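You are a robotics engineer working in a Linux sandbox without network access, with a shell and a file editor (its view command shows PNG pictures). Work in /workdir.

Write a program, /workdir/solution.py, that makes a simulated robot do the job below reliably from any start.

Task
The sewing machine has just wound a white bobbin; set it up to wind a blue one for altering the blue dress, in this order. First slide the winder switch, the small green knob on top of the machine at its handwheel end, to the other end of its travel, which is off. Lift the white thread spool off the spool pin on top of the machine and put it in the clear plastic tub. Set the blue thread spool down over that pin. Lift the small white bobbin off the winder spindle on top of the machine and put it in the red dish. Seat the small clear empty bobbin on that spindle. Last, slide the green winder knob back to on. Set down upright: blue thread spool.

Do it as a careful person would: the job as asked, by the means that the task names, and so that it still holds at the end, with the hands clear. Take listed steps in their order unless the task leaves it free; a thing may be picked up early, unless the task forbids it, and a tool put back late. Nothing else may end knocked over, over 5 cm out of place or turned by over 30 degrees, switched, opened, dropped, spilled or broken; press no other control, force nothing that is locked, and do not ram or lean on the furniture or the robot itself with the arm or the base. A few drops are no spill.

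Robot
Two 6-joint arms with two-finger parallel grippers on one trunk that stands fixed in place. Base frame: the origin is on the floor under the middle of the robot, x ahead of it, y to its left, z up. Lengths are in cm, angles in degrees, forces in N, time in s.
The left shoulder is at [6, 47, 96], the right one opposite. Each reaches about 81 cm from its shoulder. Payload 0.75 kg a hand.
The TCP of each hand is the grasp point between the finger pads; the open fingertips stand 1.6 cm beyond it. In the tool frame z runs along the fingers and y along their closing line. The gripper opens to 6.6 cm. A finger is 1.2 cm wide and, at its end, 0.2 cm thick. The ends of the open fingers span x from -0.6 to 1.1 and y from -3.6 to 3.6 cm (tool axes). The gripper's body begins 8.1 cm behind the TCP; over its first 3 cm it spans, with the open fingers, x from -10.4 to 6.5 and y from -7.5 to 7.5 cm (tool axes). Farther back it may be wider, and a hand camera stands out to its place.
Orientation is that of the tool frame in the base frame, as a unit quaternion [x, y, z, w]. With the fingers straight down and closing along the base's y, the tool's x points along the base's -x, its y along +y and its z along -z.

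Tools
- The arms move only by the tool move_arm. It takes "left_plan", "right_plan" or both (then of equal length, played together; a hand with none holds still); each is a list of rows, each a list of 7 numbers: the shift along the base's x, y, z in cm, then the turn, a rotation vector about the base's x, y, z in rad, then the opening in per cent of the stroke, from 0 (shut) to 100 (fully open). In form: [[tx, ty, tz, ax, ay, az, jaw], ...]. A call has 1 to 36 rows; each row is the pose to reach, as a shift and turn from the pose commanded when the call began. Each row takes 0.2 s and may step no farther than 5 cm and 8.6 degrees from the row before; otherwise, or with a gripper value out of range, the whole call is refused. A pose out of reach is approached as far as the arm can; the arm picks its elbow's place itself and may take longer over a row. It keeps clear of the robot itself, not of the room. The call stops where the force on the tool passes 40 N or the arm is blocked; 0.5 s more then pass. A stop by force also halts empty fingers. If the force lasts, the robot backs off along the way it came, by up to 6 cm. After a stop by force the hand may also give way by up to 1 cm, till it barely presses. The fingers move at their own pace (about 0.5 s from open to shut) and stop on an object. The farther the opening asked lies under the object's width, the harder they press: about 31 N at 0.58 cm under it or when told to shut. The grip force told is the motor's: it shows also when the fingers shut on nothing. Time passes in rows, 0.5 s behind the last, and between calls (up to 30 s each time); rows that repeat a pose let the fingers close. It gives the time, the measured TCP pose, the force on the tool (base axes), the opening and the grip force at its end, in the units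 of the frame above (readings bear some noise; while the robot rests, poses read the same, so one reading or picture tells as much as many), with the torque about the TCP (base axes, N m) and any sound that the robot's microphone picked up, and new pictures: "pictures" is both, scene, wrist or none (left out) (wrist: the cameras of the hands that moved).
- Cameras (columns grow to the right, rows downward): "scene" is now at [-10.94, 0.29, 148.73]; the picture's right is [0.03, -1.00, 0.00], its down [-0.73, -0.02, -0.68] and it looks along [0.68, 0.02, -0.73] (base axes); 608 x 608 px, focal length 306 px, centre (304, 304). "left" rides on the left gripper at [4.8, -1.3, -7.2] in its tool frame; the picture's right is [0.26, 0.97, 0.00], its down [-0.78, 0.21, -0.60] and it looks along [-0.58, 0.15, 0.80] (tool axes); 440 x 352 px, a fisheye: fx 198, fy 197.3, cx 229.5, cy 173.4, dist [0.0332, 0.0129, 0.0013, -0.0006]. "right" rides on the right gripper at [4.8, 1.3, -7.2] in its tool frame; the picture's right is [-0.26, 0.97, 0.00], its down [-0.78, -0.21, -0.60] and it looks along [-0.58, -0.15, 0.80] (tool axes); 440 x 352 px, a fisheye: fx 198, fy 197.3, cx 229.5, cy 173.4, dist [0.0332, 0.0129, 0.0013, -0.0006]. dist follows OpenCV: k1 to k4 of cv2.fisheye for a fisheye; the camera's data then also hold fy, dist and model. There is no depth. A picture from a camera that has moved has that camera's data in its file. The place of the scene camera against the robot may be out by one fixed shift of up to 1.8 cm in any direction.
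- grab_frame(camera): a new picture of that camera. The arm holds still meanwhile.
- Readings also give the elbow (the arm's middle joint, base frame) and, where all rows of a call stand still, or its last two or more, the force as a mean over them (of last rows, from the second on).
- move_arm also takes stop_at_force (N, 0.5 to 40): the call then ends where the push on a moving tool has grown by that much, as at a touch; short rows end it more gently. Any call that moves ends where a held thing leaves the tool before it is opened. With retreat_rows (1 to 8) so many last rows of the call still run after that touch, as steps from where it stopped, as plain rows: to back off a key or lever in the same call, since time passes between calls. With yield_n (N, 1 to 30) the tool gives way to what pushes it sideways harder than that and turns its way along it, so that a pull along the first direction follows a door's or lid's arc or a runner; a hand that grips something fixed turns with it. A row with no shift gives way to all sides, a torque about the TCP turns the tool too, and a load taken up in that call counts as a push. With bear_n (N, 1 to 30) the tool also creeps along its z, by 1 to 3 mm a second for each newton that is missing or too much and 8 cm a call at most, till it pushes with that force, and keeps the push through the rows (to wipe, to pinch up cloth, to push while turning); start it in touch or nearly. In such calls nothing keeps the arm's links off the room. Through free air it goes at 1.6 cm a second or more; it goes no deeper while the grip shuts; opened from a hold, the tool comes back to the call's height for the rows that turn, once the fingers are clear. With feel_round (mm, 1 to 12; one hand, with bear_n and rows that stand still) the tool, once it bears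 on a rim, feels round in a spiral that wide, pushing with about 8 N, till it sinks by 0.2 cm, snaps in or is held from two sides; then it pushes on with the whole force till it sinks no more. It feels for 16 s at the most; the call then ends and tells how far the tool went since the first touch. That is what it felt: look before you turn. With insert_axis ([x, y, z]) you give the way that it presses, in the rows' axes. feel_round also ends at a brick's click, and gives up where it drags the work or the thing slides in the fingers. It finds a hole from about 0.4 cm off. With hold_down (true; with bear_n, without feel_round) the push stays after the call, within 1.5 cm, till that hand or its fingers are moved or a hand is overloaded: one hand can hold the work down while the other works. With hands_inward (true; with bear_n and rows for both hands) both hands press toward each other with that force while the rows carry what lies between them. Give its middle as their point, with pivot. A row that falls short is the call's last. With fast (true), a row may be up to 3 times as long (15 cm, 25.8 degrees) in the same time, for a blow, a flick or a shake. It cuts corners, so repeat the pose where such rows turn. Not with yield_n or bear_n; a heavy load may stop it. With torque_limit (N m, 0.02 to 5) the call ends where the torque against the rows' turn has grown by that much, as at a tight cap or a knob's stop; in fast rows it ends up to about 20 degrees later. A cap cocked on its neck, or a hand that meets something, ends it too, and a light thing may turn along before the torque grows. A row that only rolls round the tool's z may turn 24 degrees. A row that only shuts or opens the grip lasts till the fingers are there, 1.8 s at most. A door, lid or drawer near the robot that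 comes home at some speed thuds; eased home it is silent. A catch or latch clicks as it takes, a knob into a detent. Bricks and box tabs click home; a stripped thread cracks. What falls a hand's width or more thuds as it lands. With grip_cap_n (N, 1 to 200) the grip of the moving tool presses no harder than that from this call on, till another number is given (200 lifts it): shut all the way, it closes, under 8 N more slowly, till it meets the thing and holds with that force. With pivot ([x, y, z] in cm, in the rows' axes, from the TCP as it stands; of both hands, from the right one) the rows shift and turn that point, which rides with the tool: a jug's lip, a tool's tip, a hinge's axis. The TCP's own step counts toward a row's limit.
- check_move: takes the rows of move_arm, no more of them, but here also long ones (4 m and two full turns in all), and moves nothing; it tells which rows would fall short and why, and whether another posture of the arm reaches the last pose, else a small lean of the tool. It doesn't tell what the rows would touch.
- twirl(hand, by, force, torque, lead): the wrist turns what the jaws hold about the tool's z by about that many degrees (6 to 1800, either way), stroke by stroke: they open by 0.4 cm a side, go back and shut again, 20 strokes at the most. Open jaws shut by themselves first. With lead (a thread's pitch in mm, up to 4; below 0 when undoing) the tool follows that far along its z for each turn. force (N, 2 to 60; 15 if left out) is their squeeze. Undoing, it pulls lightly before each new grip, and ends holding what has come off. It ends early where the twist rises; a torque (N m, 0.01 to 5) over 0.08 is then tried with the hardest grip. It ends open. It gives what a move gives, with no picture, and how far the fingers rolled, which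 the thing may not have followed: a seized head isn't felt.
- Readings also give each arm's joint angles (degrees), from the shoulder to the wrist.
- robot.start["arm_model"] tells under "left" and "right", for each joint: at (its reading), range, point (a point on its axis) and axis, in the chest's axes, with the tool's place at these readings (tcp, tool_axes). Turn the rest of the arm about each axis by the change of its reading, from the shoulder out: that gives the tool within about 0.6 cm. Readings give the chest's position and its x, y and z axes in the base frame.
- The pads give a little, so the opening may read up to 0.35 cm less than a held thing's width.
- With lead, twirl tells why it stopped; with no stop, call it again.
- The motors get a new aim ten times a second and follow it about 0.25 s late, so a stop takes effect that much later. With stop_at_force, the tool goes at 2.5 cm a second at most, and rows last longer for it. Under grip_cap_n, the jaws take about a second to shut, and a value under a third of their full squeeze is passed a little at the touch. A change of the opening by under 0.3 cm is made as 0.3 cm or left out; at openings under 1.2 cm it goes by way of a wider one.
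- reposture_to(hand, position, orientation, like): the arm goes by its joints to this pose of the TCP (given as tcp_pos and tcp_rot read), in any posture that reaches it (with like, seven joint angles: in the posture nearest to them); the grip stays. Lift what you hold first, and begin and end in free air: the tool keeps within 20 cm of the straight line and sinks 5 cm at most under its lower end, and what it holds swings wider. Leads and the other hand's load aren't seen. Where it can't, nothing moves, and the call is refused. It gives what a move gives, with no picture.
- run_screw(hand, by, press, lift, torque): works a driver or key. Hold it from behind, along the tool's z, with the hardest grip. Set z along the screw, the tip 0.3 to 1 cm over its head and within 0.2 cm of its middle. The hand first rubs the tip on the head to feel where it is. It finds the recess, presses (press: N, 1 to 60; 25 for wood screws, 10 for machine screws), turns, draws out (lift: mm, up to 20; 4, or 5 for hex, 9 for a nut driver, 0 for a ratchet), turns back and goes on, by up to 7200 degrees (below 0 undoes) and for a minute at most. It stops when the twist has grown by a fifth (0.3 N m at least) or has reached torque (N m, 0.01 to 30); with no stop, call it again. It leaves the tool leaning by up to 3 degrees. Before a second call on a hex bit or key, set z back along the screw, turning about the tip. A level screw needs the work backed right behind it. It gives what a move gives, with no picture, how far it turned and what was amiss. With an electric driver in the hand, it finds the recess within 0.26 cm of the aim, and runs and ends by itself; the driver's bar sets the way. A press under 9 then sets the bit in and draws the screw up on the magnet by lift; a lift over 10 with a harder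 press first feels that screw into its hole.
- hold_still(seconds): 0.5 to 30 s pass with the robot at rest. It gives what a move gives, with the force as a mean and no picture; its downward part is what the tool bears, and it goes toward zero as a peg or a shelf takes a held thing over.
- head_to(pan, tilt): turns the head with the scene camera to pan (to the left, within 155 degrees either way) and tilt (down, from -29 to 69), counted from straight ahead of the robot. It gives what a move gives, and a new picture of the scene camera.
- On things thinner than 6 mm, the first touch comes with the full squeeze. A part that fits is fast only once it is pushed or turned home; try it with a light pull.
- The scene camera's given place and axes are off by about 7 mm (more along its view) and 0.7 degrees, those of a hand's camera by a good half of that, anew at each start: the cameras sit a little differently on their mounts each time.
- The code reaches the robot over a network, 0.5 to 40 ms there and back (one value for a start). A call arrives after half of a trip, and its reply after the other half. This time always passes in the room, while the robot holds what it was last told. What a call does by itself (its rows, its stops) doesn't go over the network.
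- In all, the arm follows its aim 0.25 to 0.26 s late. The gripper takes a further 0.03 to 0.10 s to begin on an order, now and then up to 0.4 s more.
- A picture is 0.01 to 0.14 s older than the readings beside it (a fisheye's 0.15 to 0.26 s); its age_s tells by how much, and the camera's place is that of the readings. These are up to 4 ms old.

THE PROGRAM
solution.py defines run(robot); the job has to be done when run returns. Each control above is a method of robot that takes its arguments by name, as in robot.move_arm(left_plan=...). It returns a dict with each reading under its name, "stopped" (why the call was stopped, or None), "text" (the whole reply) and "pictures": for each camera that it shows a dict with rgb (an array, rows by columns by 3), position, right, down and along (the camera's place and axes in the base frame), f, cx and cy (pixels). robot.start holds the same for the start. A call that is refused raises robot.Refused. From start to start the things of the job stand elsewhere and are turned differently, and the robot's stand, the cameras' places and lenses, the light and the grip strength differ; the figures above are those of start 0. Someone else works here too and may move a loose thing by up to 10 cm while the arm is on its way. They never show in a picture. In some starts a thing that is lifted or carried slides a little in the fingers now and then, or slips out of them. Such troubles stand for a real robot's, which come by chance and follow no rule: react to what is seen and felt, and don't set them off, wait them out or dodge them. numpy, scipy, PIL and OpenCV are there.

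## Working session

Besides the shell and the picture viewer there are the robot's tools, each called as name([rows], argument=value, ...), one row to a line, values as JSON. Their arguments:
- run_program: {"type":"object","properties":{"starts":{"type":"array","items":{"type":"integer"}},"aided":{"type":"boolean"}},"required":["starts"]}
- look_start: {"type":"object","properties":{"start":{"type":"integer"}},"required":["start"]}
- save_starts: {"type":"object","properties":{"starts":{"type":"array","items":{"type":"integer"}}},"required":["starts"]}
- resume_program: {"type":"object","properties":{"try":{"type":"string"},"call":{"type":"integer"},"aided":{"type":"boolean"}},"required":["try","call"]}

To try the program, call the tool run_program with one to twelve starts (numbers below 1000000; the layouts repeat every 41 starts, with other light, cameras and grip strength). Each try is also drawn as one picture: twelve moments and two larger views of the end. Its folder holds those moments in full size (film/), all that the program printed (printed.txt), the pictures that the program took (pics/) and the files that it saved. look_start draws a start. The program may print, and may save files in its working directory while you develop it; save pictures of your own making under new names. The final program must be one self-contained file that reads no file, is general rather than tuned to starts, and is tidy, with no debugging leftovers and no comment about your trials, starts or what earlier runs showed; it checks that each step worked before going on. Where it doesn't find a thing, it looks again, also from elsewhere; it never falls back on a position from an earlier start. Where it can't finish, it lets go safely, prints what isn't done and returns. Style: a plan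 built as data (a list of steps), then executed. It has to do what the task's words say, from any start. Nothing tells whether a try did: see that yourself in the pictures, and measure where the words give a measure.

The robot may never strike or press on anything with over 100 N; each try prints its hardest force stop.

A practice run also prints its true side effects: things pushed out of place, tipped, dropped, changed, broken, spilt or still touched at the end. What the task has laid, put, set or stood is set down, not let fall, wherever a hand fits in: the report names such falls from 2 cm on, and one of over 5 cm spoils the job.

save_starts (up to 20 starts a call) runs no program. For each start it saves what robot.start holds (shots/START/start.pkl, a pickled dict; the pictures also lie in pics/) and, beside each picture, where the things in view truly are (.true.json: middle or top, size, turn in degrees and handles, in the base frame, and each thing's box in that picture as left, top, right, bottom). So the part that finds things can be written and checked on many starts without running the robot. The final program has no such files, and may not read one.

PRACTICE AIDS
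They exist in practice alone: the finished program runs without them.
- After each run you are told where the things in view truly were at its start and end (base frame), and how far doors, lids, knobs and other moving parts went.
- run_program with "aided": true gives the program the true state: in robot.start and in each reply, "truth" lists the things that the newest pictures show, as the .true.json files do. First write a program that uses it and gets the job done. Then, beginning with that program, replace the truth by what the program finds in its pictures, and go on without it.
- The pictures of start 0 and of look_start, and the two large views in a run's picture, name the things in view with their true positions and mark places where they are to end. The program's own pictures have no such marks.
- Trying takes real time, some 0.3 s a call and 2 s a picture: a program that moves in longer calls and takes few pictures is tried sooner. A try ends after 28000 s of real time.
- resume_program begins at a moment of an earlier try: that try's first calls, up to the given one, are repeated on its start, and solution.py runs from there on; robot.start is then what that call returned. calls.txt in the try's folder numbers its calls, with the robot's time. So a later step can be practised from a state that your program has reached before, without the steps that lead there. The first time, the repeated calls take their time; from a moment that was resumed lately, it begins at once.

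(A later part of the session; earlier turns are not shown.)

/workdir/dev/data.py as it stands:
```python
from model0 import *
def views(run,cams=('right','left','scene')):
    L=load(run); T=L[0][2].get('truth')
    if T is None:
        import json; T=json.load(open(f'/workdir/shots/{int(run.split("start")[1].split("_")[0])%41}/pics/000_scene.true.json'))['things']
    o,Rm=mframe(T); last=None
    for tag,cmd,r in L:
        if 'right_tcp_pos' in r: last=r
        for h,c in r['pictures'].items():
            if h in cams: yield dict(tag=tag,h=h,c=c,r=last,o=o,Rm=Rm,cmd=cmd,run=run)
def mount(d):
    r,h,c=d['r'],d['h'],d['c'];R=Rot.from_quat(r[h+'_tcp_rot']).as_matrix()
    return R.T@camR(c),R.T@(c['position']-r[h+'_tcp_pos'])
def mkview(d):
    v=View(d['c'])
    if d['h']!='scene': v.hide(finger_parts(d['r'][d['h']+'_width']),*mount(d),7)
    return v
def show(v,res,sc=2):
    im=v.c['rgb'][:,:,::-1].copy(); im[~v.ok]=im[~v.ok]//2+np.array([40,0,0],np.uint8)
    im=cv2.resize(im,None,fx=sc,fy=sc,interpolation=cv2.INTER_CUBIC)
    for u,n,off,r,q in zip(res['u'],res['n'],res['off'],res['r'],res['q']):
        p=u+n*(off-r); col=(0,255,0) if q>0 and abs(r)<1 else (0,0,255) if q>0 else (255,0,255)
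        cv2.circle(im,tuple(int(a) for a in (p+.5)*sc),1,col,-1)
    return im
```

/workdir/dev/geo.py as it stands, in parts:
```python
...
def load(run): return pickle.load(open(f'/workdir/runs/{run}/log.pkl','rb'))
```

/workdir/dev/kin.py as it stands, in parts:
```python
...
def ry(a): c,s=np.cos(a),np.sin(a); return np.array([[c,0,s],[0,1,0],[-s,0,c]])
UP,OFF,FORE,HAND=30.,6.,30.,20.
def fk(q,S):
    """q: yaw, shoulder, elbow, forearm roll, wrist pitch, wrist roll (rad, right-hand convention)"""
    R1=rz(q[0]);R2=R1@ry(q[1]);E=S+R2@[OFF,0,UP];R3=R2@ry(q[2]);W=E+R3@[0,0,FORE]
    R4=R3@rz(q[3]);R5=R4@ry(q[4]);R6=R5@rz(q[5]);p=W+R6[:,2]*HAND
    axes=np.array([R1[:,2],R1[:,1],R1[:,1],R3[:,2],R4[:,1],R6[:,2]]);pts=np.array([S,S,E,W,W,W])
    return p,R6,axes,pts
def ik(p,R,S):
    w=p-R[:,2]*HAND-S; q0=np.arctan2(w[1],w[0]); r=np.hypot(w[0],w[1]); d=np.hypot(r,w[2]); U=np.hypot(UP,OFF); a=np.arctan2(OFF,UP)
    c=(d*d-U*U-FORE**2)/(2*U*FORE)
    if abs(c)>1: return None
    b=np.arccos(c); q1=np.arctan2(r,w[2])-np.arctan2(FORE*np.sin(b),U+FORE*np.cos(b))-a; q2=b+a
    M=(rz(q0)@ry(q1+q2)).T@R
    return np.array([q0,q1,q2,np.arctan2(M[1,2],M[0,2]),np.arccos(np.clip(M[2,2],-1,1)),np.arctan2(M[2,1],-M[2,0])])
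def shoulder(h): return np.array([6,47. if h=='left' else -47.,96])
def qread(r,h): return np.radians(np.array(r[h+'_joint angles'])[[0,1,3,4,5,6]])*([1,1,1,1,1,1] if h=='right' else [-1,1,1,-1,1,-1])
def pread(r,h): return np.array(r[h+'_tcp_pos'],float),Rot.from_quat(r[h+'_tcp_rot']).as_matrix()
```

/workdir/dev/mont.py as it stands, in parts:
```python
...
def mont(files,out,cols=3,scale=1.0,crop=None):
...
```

```bash
cd /workdir; cat > /tmp/a.py <<'EOF'
import sys; sys.path.insert(0,'dev')
from geo import *; from kin import *
np.set_printoptions(suppress=True,linewidth=200,precision=2)
L=load('005_start4');h='right';S=shoulder(h)
for i,(tag,cmd,r) in enumerate(L[1:]):
    p,R=pread(r,h);q=ik(p,R,S);qc=ik(*cmd[h],S)
    if tag=='go': q0=qc
    if tag=='via': continue
    if tag=='step' and i%2: continue
    _,_,ax,pt=fk(q,S); F=np.array(r[h+'_contact_force']);T=np.array(r[h+'_ft_torque'])
    tau=np.array([ax[j]@(T+np.cross(p-pt[j],F)/100) for j in range(6)])
    print(tag,np.degrees(qc-q0)[1].round(2),'q-qc',np.degrees(q-qc),'tau',tau)
EOF
python3 /tmp/a.py
```

```text
go 0.0 q-qc [-0.21 -0.58  1.67  0.22 -0.41 -0.35] tau [-0.35  1.61  5.61  0.02  4.38  0.05]
hold 0.0 q-qc [-0.19 -0.47  1.44  0.21 -0.29 -0.34] tau [-0.9   1.2   4.87 -0.17  3.9   0.01]
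hold 0.0 q-qc [-0.2  -0.47  1.4   0.17 -0.36 -0.34] tau [0.18 0.94 4.09 0.12 3.29 0.03]
hold 0.0 q-qc [-0.21 -0.46  1.43  0.25 -0.53 -0.36] tau [-0.23  0.62  3.2   0.02  2.61  0.02]
step 0.7 q-qc [-0.06 -0.53  1.67 -0.34 -1.02 -0.09] tau [-0.43  0.14  2.95 -0.17  2.7  -0.05]
step 1.4 q-qc [-0.16 -0.23  1.25  0.01 -0.6  -0.39] tau [-0.83  2.24  6.01 -0.22  4.32 -0.01]
step 2.1 q-qc [-0.06 -0.61  1.73 -0.2  -0.88 -0.21] tau [ 0.09  1.67  5.31 -0.09  3.91 -0.1 ]
step 2.8 q-qc [-0.08 -0.51  1.66 -0.31 -0.93 -0.29] tau [-0.41 -0.41  1.63 -0.22  1.71 -0.09]
step 3.5 q-qc [-0.05 -0.62  1.92 -0.01 -1.14 -0.25] tau [-0.59  1.24  3.89 -0.3   2.98 -0.06]
step 4.2 q-qc [-0.02 -0.68  1.99 -0.09 -1.33 -0.29] tau [0.07 1.87 4.9  0.03 3.53 0.  ]
step 3.5 q-qc [ 0.24  0.11  1.23 -0.01 -0.4   0.28] tau [0.31 2.43 5.4  0.16 3.8  0.05]
step 2.8 q-qc [ 0.22  0.95  0.74 -0.19 -0.51  0.03] tau [ 0.6  -2.09 -4.38  0.27 -2.96  0.08]
step 2.1 q-qc [ 0.19  1.61  0.87 -0.05 -0.66  0.1 ] tau [ 0.23 -1.   -5.34  0.16 -4.22  0.1 ]
step 1.4 q-qc [ 0.24  2.29  0.4   0.1  -0.16  0.05] tau [ 0.41 -0.25 -4.11  0.17 -3.52  0.05]
step 0.7 q-qc [ 0.17  2.21  0.58  0.22 -0.52 -0.04] tau [ 0.47 -1.58 -6.55  0.19 -5.02  0.09]
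step 0.0 q-qc [-0.01  2.1   0.88  0.51 -0.62 -0.07] tau [ 0.02  0.51 -3.22  0.05 -3.05  0.06]
step -0.7 q-qc [ 0.01  2.3   0.52  0.44 -0.35 -0.06] tau [ 0.61 -0.65 -5.47  0.17 -4.44  0.02]
step -1.4 q-qc [ 0.22  2.29  0.54 -0.21 -0.42  0.2 ] tau [ 0.22 -1.36 -6.3   0.09 -4.79  0.09]
step -2.1 q-qc [ 0.12  2.05  0.85  0.22 -0.58  0.21] tau [ 0.72 -0.61 -5.95  0.21 -4.73  0.08]
step -2.8 q-qc [ 0.21  2.46  0.49 -0.04 -0.35  0.23] tau [ 0.38  1.78 -2.52  0.18 -2.85  0.08]
step -3.5 q-qc [ 0.13  2.49  0.05  0.2  -0.13  0.08] tau [ 0.39  0.1  -4.9   0.12 -4.23  0.06]
step -4.2 q-qc [ 0.14  2.56  0.09  0.06 -0.16  0.06] tau [ 0.49 -0.02 -4.56  0.17 -3.82  0.09]
step -3.5 q-qc [-0.09  1.56  0.89  0.13 -0.72 -0.36] tau [-0.25 -1.56 -5.44 -0.28 -3.84 -0.1 ]
step -2.8 q-qc [-0.24  0.87  1.    0.24 -0.57 -0.69] tau [-0.62  1.15  1.01 -0.28  0.5  -0.12]
step -2.1 q-qc [-0.07  0.23  1.38  0.01 -0.87 -0.37] tau [-0.46  1.73  4.1  -0.04  2.98  0.01]
step -1.4 q-qc [-0.13 -0.3   1.52 -0.06 -1.09 -0.56] tau [-0.49  2.62  6.5  -0.18  4.43 -0.11]
step -0.7 q-qc [-0.15 -0.32  1.07  0.01 -0.86 -0.45] tau [-0.57 -1.06  0.25 -0.13  0.64 -0.01]
step 0.0 q-qc [-0.22 -0.17  1.24 -0.13 -0.73 -0.45] tau [-0.41  2.26  5.96 -0.16  4.21 -0.07]
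hold 0.0 q-qc [-0.17 -0.09  1.2  -0.05 -0.82 -0.41] tau [-0.23  0.53  2.62 -0.16  2.06 -0.09]
dith 0.22 q-qc [ 0.07  1.01  0.78 -0.26 -0.6  -0.05] tau [-0.18 -1.72 -3.86 -0.14 -2.55 -0.04]
dith 0.22 q-qc [ 0.11  1.34  0.86 -0.37 -0.61  0.13] tau [ 0.34  0.63 -1.35  0.16 -1.62  0.04]
dith -0.47 q-qc [ 0.14  0.72  1.24 -0.18 -0.91 -0.07] tau [-0.26 -2.02 -4.43 -0.04 -2.89  0.03]
dith 0.21 q-qc [ 0.15  0.88  1.31 -0.47 -1.14  0.23] tau [-0.08 -1.92 -4.58 -0.12 -3.1  -0.04]
go 0.0 q-qc [-0.06 -0.42  0.76  0.63  0.02 -0.79] tau [ 1.21 -1.55  0.37  0.11  0.9  -0.06]
hold 0.0 q-qc [-0.09 -0.37  0.82  0.73 -0.06 -0.85] tau [ 0.52 -2.   -0.07  0.13  0.63 -0.01]
hold 0.0 q-qc [-0.08 -0.32  0.81  0.63 -0.05 -0.78] tau [ 0.75 -1.53  0.16  0.05  0.68 -0.08]
hold 0.0 q-qc [-0.13 -0.25  0.82  0.71 -0.   -0.81] tau [ 1.35 -0.85  0.93  0.06  0.99  0.  ]
step 0.7 q-qc [-0.3  -0.41  1.16  0.61  0.02 -1.29] tau [ 1.35  0.56  4.49 -0.89  2.32 -0.02]
step 1.4 q-qc [-0.29 -0.41  1.01  0.48  0.   -0.5 ] tau [ 1.32  0.22  4.16 -0.73  2.12  0.02]
step 2.1 q-qc [-0.27 -0.4   1.12  0.39 -0.14 -0.93] tau [ 1.19  0.04  4.08 -0.97  2.15 -0.1 ]
step 2.8 q-qc [-0.37 -0.45  1.32  0.95 -0.22 -1.26] tau [ 1.3   0.08  3.71 -0.89  1.89 -0.09]
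step 3.5 q-qc [-0.42 -0.39  1.1   0.78  0.06 -1.03] tau [ 1.6  -0.88  2.79 -0.5   1.91 -0.07]
step 4.2 q-qc [-0.33 -0.42  1.28  0.82 -0.21 -1.33] tau [ 1.27 -0.06  3.91 -0.99  2.   -0.14]
step 3.5 q-qc [-0.09  0.28  0.75  0.58  0.22 -0.71] tau [ 0.21  0.46  0.82 -0.13  0.4   0.02]
step 2.8 q-qc [-0.16  0.99  0.37  0.85  0.26 -0.74] tau [-0.55 -0.14 -2.38  0.57 -1.29  0.04]
step 2.1 q-qc [-0.09  1.68  0.23  0.73  0.32 -0.5 ] tau [-1.23  1.16 -3.4   0.72 -2.62  0.1 ]
step 1.4 q-qc [-0.08  1.8   0.3   0.75  0.49 -0.28] tau [-1.06  1.27 -3.48  0.81 -2.35  0.11]
step 0.7 q-qc [-0.1   1.83  0.23  0.57  0.46 -0.38] tau [-1.37  1.41 -3.75  0.77 -2.67  0.1 ]
step 0.0 q-qc [-0.23  1.98  0.04  0.68  0.67 -0.78] tau [-1.02  1.36 -3.34  0.67 -2.43  0.05]
step -0.7 q-qc [-0.3   1.79  0.27  0.79  0.65 -1.06] tau [-1.28  0.81 -4.13  0.69 -2.48 -0.01]
step -1.4 q-qc [-0.29  1.9   0.32  0.98  0.47 -0.79] tau [-1.42  1.57 -3.69  0.76 -2.57  0.14]
step -2.1 q-qc [-0.29  2.    0.14  0.78  0.57 -0.69] tau [-0.98  1.45 -3.17  0.62 -2.35  0.08]
step -2.8 q-qc [-0.23  1.95  0.08  0.84  0.63 -0.9 ] tau [-1.93  1.02 -4.02  0.61 -2.73  0.07]
step -3.5 q-qc [-0.27  2.04  0.14  0.97  0.47 -0.96] tau [-1.23  1.6  -2.57  0.47 -2.22  0.13]
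step -4.2 q-qc [-0.19  1.96  0.02  0.83  0.82 -0.72] tau [-1.18  1.35 -3.48  0.66 -2.39  0.1 ]
step -3.5 q-qc [-0.42  1.04  0.64  0.75  0.25 -1.31] tau [-0.81  0.97 -2.04  0.15 -1.33 -0.11]
step -2.8 q-qc [-0.42  0.27  1.02  0.61  0.17 -0.85] tau [ 0.37  1.03  3.17 -0.79  1.08 -0.05]
step -2.1 q-qc [-0.23 -0.39  1.19  0.48  0.18 -1.09] tau [ 0.75 -0.11  2.62 -0.64  1.75 -0.12]
step -1.4 q-qc [-0.28 -0.45  1.03  0.22 -0.01 -0.78] tau [ 1.51  0.31  4.12 -0.84  2.19 -0.12]
step -0.7 q-qc [-0.36 -0.45  1.19  0.91 -0.21 -1.06] tau [ 1.28 -0.32  3.44 -0.7   1.88 -0.07]
step 0.0 q-qc [-0.45 -0.32  0.89  0.74  0.12 -0.93] tau [ 1.19  0.29  4.04 -0.7   1.97  0.02]
hold 0.0 q-qc [-0.38 -0.21  0.65  0.63  0.2  -0.81] tau [ 0.52 -0.    2.98 -0.56  1.43  0.05]
dith 0.22 q-qc [-0.26  0.75  0.61  0.47  0.24 -0.52] tau [ 0.37  1.72  2.58 -0.59  0.52  0.01]
dith 0.22 q-qc [-0.36  1.12  0.66  0.74  0.05 -1.07] tau [-0.66  0.87 -1.15  0.11 -0.82 -0.02]
dith -0.47 q-qc [-0.29  0.79  0.84  0.61  0.24 -0.99] tau [ 0.67  2.08  3.63 -0.77  0.97  0.04]
dith 0.21 q-qc [-0.26  0.62  0.93  0.85 -0.21 -1.2 ] tau [ 0.2   0.35  0.25 -0.13 -0.12 -0.06]
```

```bash
cd /workdir; cat > /tmp/a.py <<'EOF'
import sys; sys.path.insert(0,'dev')
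from geo import *; from kin import *
np.set_printoptions(suppress=True,linewidth=200,precision=2)
L=load('005_start4');h='right';S=shoulder(h)
for i,(tag,cmd,r) in enumerate(L[1:38]):
    p,R=pread(r,h);q=ik(p,R,S);qc=ik(*cmd[h],S);qr=qread(r,h)
    if tag=='via': continue
    pf,Rf,_,_=fk(qr,S)
    print(tag,r['t'],'qr',np.degrees(qr).round(1),'qr-qc',np.degrees(qr-qc).round(1),'p-pc',p-cmd[h][0],'rot',np.degrees(Rot.from_matrix(R@cmd[h][1].T).as_rotvec()).round(1),'p-fk',p-pf)
EOF
python3 /tmp/a.py
```

```text
go 5.1 qr [41.1 21.8 55.9 -1.  55.1  1.2] qr-qc [-0.2 -0.4  1.4  0.2 -0.2 -0.4] p-pc [-0.12 -0.31 -0.56] rot [-0.5  0.5  0.1] p-fk [-0.05  0.    0.01]
hold 6.6 qr [41.1 21.9 55.8 -1.  55.   1.2] qr-qc [-0.2 -0.3  1.3  0.2 -0.3 -0.4] p-pc [-0.1  -0.28 -0.53] rot [-0.5  0.5  0.1] p-fk [-0.08 -0.01  0.04]
hold 9.1 qr [41.1 21.9 55.7 -1.  55.   1.2] qr-qc [-0.2 -0.3  1.2  0.2 -0.3 -0.4] p-pc [-0.07 -0.28 -0.49] rot [-0.5  0.4  0.1] p-fk [-0.06 -0.02  0.01]
hold 12.7 qr [41.2 22.  55.6 -1.  55.   1.2] qr-qc [-0.1 -0.2  1.1  0.2 -0.3 -0.4] p-pc [-0.05 -0.24 -0.48] rot [-0.3  0.3  0.1] p-fk [-0.   -0.09  0.05]
step 13.4 qr [41.3 22.2 55.6 -1.3 54.9  1.5] qr-qc [-0.1 -0.4  1.3 -0.3 -0.6 -0.3] p-pc [-0.06 -0.25 -0.39] rot [-0.5 -0.1  0.1] p-fk [-0.09  0.02  0.09]
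step 14.1 qr [41.5 22.5 55.5 -1.1 54.7  1.7] qr-qc [-0.  -0.4  1.5 -0.3 -1.  -0.3] p-pc [ 0.   -0.2  -0.45] rot [-0.4 -0.2 -0.1] p-fk [-0.01 -0.06 -0.02]
step 14.8 qr [41.6 23.1 55.1 -0.6 55.1  2. ] qr-qc [-0.  -0.2  1.3  0.  -0.8 -0.2] p-pc [-0.03 -0.09 -0.58] rot [-0.3  0.1  0.1] p-fk [-0.03 -0.04  0.06]
step 15.5 qr [41.7 23.5 54.8 -0.6 55.4  2.1] qr-qc [-0.  -0.1  1.3 -0.2 -0.7 -0.3] p-pc [ 0.05 -0.19 -0.55] rot [-0.5  0.1  0.1] p-fk [ 0.02 -0.09  0.12]
step 16.2 qr [41.8 23.6 54.6 -0.4 55.5  2.4] qr-qc [-0.  -0.4  1.3 -0.2 -0.8 -0.2] p-pc [-0.02 -0.18 -0.4 ] rot [-0.4 -0.1 -0.1] p-fk [-0.01 -0.05  0.02]
step 17.1 qr [41.9 23.9 54.5 -0.2 55.7  2.6] qr-qc [-0.  -0.4  1.5 -0.2 -0.8 -0.2] p-pc [-0.07 -0.22 -0.44] rot [-0.4 -0.1  0. ] p-fk [-0.03 -0.07  0.04]
step 17.8 qr [42.  24.4 54.2  0.  56.   2.7] qr-qc [-0.  -0.3  1.4 -0.2 -0.7 -0.3] p-pc [-0.04 -0.22 -0.57] rot [-0.6 -0.   0. ] p-fk [-0.02 -0.08  0.06]
step 18.5 qr [42.  24.7 54.   0.2 56.   2.8] qr-qc [-0.1 -0.3  1.5 -0.2 -0.9 -0.4] p-pc [ 0.01 -0.23 -0.48] rot [-0.5 -0.2  0.1] p-fk [-0.06 -0.03  0.08]
step 19.2 qr [42.2 24.8 53.9  0.2 56.   3.1] qr-qc [-0.  -0.6  1.6 -0.4 -1.1 -0.3] p-pc [-0.08 -0.18 -0.37] rot [-0.4 -0.3  0. ] p-fk [-0.09  0.02 -0.01]
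step 20.0 qr [42.3 25.3 53.7  0.6 56.3  3.4] qr-qc [-0.  -0.4  1.7 -0.2 -1.  -0.2] p-pc [-0.09 -0.15 -0.5 ] rot [-0.2 -0.   0.1] p-fk [-0.06 -0.01  0.08]
step 20.8 qr [42.5 25.8 53.3  0.8 56.5  3.5] qr-qc [ 0.1 -0.3  1.5 -0.2 -1.  -0.3] p-pc [-0.07 -0.09 -0.61] rot [-0.4 -0.   0.1] p-fk [-0.02 -0.06  0.02]
step 21.5 qr [42.6 25.9 53.2  1.  56.5  3.7] qr-qc [ 0.1 -0.5  1.7 -0.2 -1.2 -0.3] p-pc [-0.07 -0.14 -0.44] rot [-0.2 -0.2  0.1] p-fk [ 0.   -0.08 -0.02]
step 22.2 qr [42.6 26.1 53.1  1.  56.9  3.7] qr-qc [ 0.2  0.   1.3  0.  -0.6 -0.1] p-pc [-0.18  0.   -0.84] rot [-0.5  0.6  0.2] p-fk [-0.02 -0.1   0.06]
step 22.9 qr [42.5 26.1 52.9  0.9 57.   3.7] qr-qc [ 0.2  0.4  0.9  0.1 -0.3  0.1] p-pc [-0.21  0.16 -0.95] rot [-0.5  0.8  0. ] p-fk [-0.1  -0.03  0.06]
step 23.7 qr [42.5 26.1 52.9  0.5 56.7  3.5] qr-qc [ 0.3  0.7  0.6 -0.1 -0.4  0.1] p-pc [-0.05  0.29 -1.1 ] rot [-0.6  0.7  0.2] p-fk [-0.04 -0.05  0.08]
step 24.4 qr [42.4 26.1 53.2  0.2 56.4  3.2] qr-qc [ 0.3  1.1  0.7 -0.2 -0.5  0. ] p-pc [ 0.1   0.33 -1.46] rot [-0.9  0.8  0.2] p-fk [ 0.01 -0.06  0.1 ]
step 25.1 qr [42.3 26.1 53.3  0.2 56.3  3. ] qr-qc [ 0.3  1.4  0.5  0.  -0.4  0. ] p-pc [ 0.11  0.46 -1.79] rot [-0.9  1.1  0.2] p-fk [-0.01 -0.04  0.06]
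step 25.8 qr [42.1 26.1 53.7  0.  55.9  2.7] qr-qc [ 0.2  1.8  0.7  0.  -0.6 -0.1] p-pc [ 0.25  0.48 -2.23] rot [-1.2  1.4  0.1] p-fk [-0.04 -0.03  0.06]
step 26.6 qr [42.1 26.  53.8  0.  56.   2.7] qr-qc [ 0.3  2.   0.5  0.2 -0.3  0.1] p-pc [ 0.21  0.61 -2.5 ] rot [-1.2  1.9  0.2] p-fk [ 0.01 -0.04  0.02]
step 27.3 qr [42.  26.  53.8 -0.4 56.   2.4] qr-qc [ 0.3  2.4  0.3  0.  -0.1  0. ] p-pc [ 0.3   0.64 -2.72] rot [-1.6  2.   0.2] p-fk [-0.01 -0.02  0.03]
step 28.0 qr [41.8 25.9 53.9 -0.4 55.9  2.1] qr-qc [ 0.2  2.6  0.1  0.2  0.  -0.1] p-pc [ 0.4   0.64 -2.89] rot [-1.6  2.1  0.1] p-fk [-0.   -0.04  0.04]
step 28.7 qr [41.7 25.2 54.5 -0.7 55.2  2. ] qr-qc [ 0.2  2.3  0.5  0.1 -0.5  0. ] p-pc [ 0.37  0.66 -2.68] rot [-1.4  1.8  0.2] p-fk [-0.04  0.01  0.01]
step 29.4 qr [41.6 24.9 54.8 -0.7 55.   1.7] qr-qc [ 0.2  2.3  0.5  0.3 -0.5 -0.1] p-pc [ 0.34  0.63 -2.71] rot [-1.2  1.9  0.2] p-fk [-0.04 -0.06  0.08]
step 30.4 qr [41.3 24.5 55.1 -0.7 54.8  1.4] qr-qc [-0.   2.3  0.6  0.5 -0.5 -0.2] p-pc [ 0.42  0.55 -2.77] rot [-1.2  2.1  0.2] p-fk [-0.06 -0.02 -0.  ]
step 31.1 qr [41.3 24.4 55.1 -1.1 54.9  1.3] qr-qc [ 0.1  2.5  0.3  0.3 -0.2 -0.1] p-pc [ 0.44  0.62 -2.87] rot [-1.6  2.2  0.3] p-fk [-0.05 -0.02  0.04]
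step 31.8 qr [41.1 24.  55.3 -1.1 54.6  1. ] qr-qc [-0.   2.5  0.3  0.5 -0.3 -0.2] p-pc [ 0.47  0.6  -2.77] rot [-1.3  2.1  0.2] p-fk [-0.07 -0.02  0.03]
step 32.5 qr [41.1 23.6 55.8 -2.  54.2  1. ] qr-qc [ 0.1  2.4  0.5 -0.2 -0.5  0. ] p-pc [ 0.54  0.53 -2.77] rot [-1.7  1.7  0.1] p-fk [-0.07 -0.02  0.11]
step 33.2 qr [41.1 23.2 55.9 -2.1 54.1  0.9] qr-qc [ 0.2  2.4  0.4 -0.1 -0.4  0.1] p-pc [ 0.47  0.64 -2.74] rot [-1.6  1.8  0.1] p-fk [-0.05 -0.01 -0.01]
step 34.0 qr [40.9 22.8 56.1 -2.1 54.1  0.7] qr-qc [ 0.1  2.3  0.3  0.1 -0.2  0.1] p-pc [ 0.45  0.57 -2.61] rot [-1.5  1.9  0.2] p-fk [-0.06 -0.    0.07]
step 34.7 qr [40.8 22.4 56.6 -2.2 53.7  0.5] qr-qc [ 0.1  2.3  0.6  0.2 -0.4  0.1] p-pc [ 0.42  0.61 -2.68] rot [-1.2  2.   0. ] p-fk [-0.09  0.01  0.09]
step 35.4 qr [40.8 22.2 56.7 -2.5 53.5  0.4] qr-qc [ 0.2  2.4  0.4  0.1 -0.4  0.2] p-pc [ 0.47  0.7  -2.78] rot [-1.4  2.1  0. ] p-fk [-0.04 -0.02  0.03]
step 36.1 qr [40.8 22.  56.8 -2.9 53.5  0.2] qr-qc [ 0.3  2.6  0.3 -0.1 -0.2  0.2] p-pc [ 0.51  0.73 -2.89] rot [-1.6  2.1  0.1] p-fk [ 0.01 -0.05  0.01]
```

```bash
cd /workdir; sed -i 's/UP,OFF,FORE,HAND=30.,6.,30.,20./UP,OFF,FORE,HAND=30.,5.955,30.,19.974/' dev/kin.py; cat > /tmp/a.py <<'EOF'
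import sys; sys.path.insert(0,'dev')
from data import *; from kin import *; from mont import mont
np.set_printoptions(suppress=True,linewidth=200,precision=2)
def torque(q,S):
    p,R,ax,pt=fk(q,S); E,W=pt[2],pt[3]
    ms=[((S+E)/2,.8,1),((E+W)/2,.8,2),(W+R[:,2]*8-R[:,0]*1.5,.9,5)]
    return np.array([sum(ax[j]@np.cross(c-pt[j],[0,0,-9.8*m]) for c,m,k in ms if j<=k) for j in range(6)])/100
for run in ('003_start0','004_start4','004_start2','004_start16','005_start4'):
    L=load(run); rows=[];h='right';S=shoulder(h);prev=None
    for tag,cmd,r in L[1:]:
        if 'right_tcp_pos' not in r or tag.startswith(('see','dith')): continue
        q=ik(*pread(r,h),S);qc=ik(*cmd[h],S)
        if prev is not None:
            p0,R0=prev[1]; p1,R1=cmd[h]; Rm=Rot.from_rotvec(.3*Rot.from_matrix(R0@R1.T).as_rotvec()).as_matrix()@R1
            qb=ik(p1+.3*(p0-p1),Rm,S)
            d=np.degrees(qc-qb); mv=np.degrees(q-prev[0])
            if q[4]>.4: rows.append((np.degrees(q-qc),torque(q,S),np.sign(d)*((abs(d)>[.4,2,1,.6,.6,.6]) if tag!='step' else (mv*np.sign(d)>.08))))
        prev=(q,cmd[h])
    E,T,Dn=map(np.array,zip(*rows))
    s=run
    for j in range(6):
        k=Dn[:,j]!=0
        A=np.c_[T[k,j],-Dn[k,j]]
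        x=np.linalg.lstsq(A,E[k,j],rcond=None)[0]; s+=f' | {x[0]:.2f} {x[1]:.2f} sd{np.std(E[k,j]-A@x):.2f} n{k.sum()}'
    print(s)
print(T.min(0),T.max(0))
out=[]
for run,tag in(('004_start4','h'),('004_start2','h'),('004_start16','h'),('003_start0','h')):
    for d in views(run,('right',)):
        if d['tag']==tag:
            T=load(run)[0][2]['truth']; c=[t for t in T if t['name']=='pin dish'][0]['centre']
            a=d['c']['rgb'].astype(int); m=(a[...,0]>2.2*a[...,1])&(a[...,0]>100); n,lab,st,cen=cv2.connectedComponentsWithStats(m.astype(np.uint8)); u=cen[1+st[1:,4].argmax()]
            out.append(cv2.resize(cv2.getRectSubPix(d['c']['rgb'][:,:,::-1].copy(),(90,80),tuple(u)),None,fx=4.5,fy=4.5,interpolation=cv2.INTER_CUBIC))
mont(out,'/tmp/m.png',4)
EOF
python3 /tmp/a.py; grep -h -o '"name": "sewing pin[^}]*}' shots/*/pics/*.true.json | head -5
```

```text
003_start0 | 0.00 0.19 sd0.14 n8 | 0.12 0.67 sd0.23 n7 | 0.08 0.16 sd0.28 n7 | -0.87 0.18 sd0.07 n7 | 0.05 0.23 sd0.26 n10 | 9.03 0.17 sd0.28 n7
004_start4 | 0.00 0.09 sd0.33 n14 | 0.07 0.95 sd0.21 n13 | 0.24 0.40 sd0.26 n16 | -1.75 0.00 sd0.47 n14 | -1.14 0.22 sd0.23 n18 | -262.48 0.24 sd0.63 n15
004_start2 | 0.00 0.07 sd0.26 n15 | 0.08 0.76 sd0.29 n15 | 0.13 0.49 sd0.17 n16 | -1.67 0.23 sd0.25 n13 | -0.69 0.22 sd0.32 n18 | -127.30 0.12 sd0.36 n15
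004_start16 | 0.00 0.02 sd0.20 n13 | 0.07 0.72 sd0.28 n14 | 0.13 0.53 sd0.37 n17 | -1.50 0.16 sd0.22 n14 | -0.80 0.26 sd0.33 n18 | -94.15 -0.00 sd0.34 n15
005_start4 | 0.00 0.07 sd0.16 n53 | 0.11 1.23 sd0.31 n70 | 0.22 0.44 sd0.23 n69 | -1.97 0.07 sd0.18 n74 | -1.02 0.18 sd0.21 n65 | -15.52 0.09 sd0.42 n64
[ 0.    4.95  3.07 -0.38 -0.13 -0.01] [0.   8.16 4.36 0.03 0.62 0.01]
```

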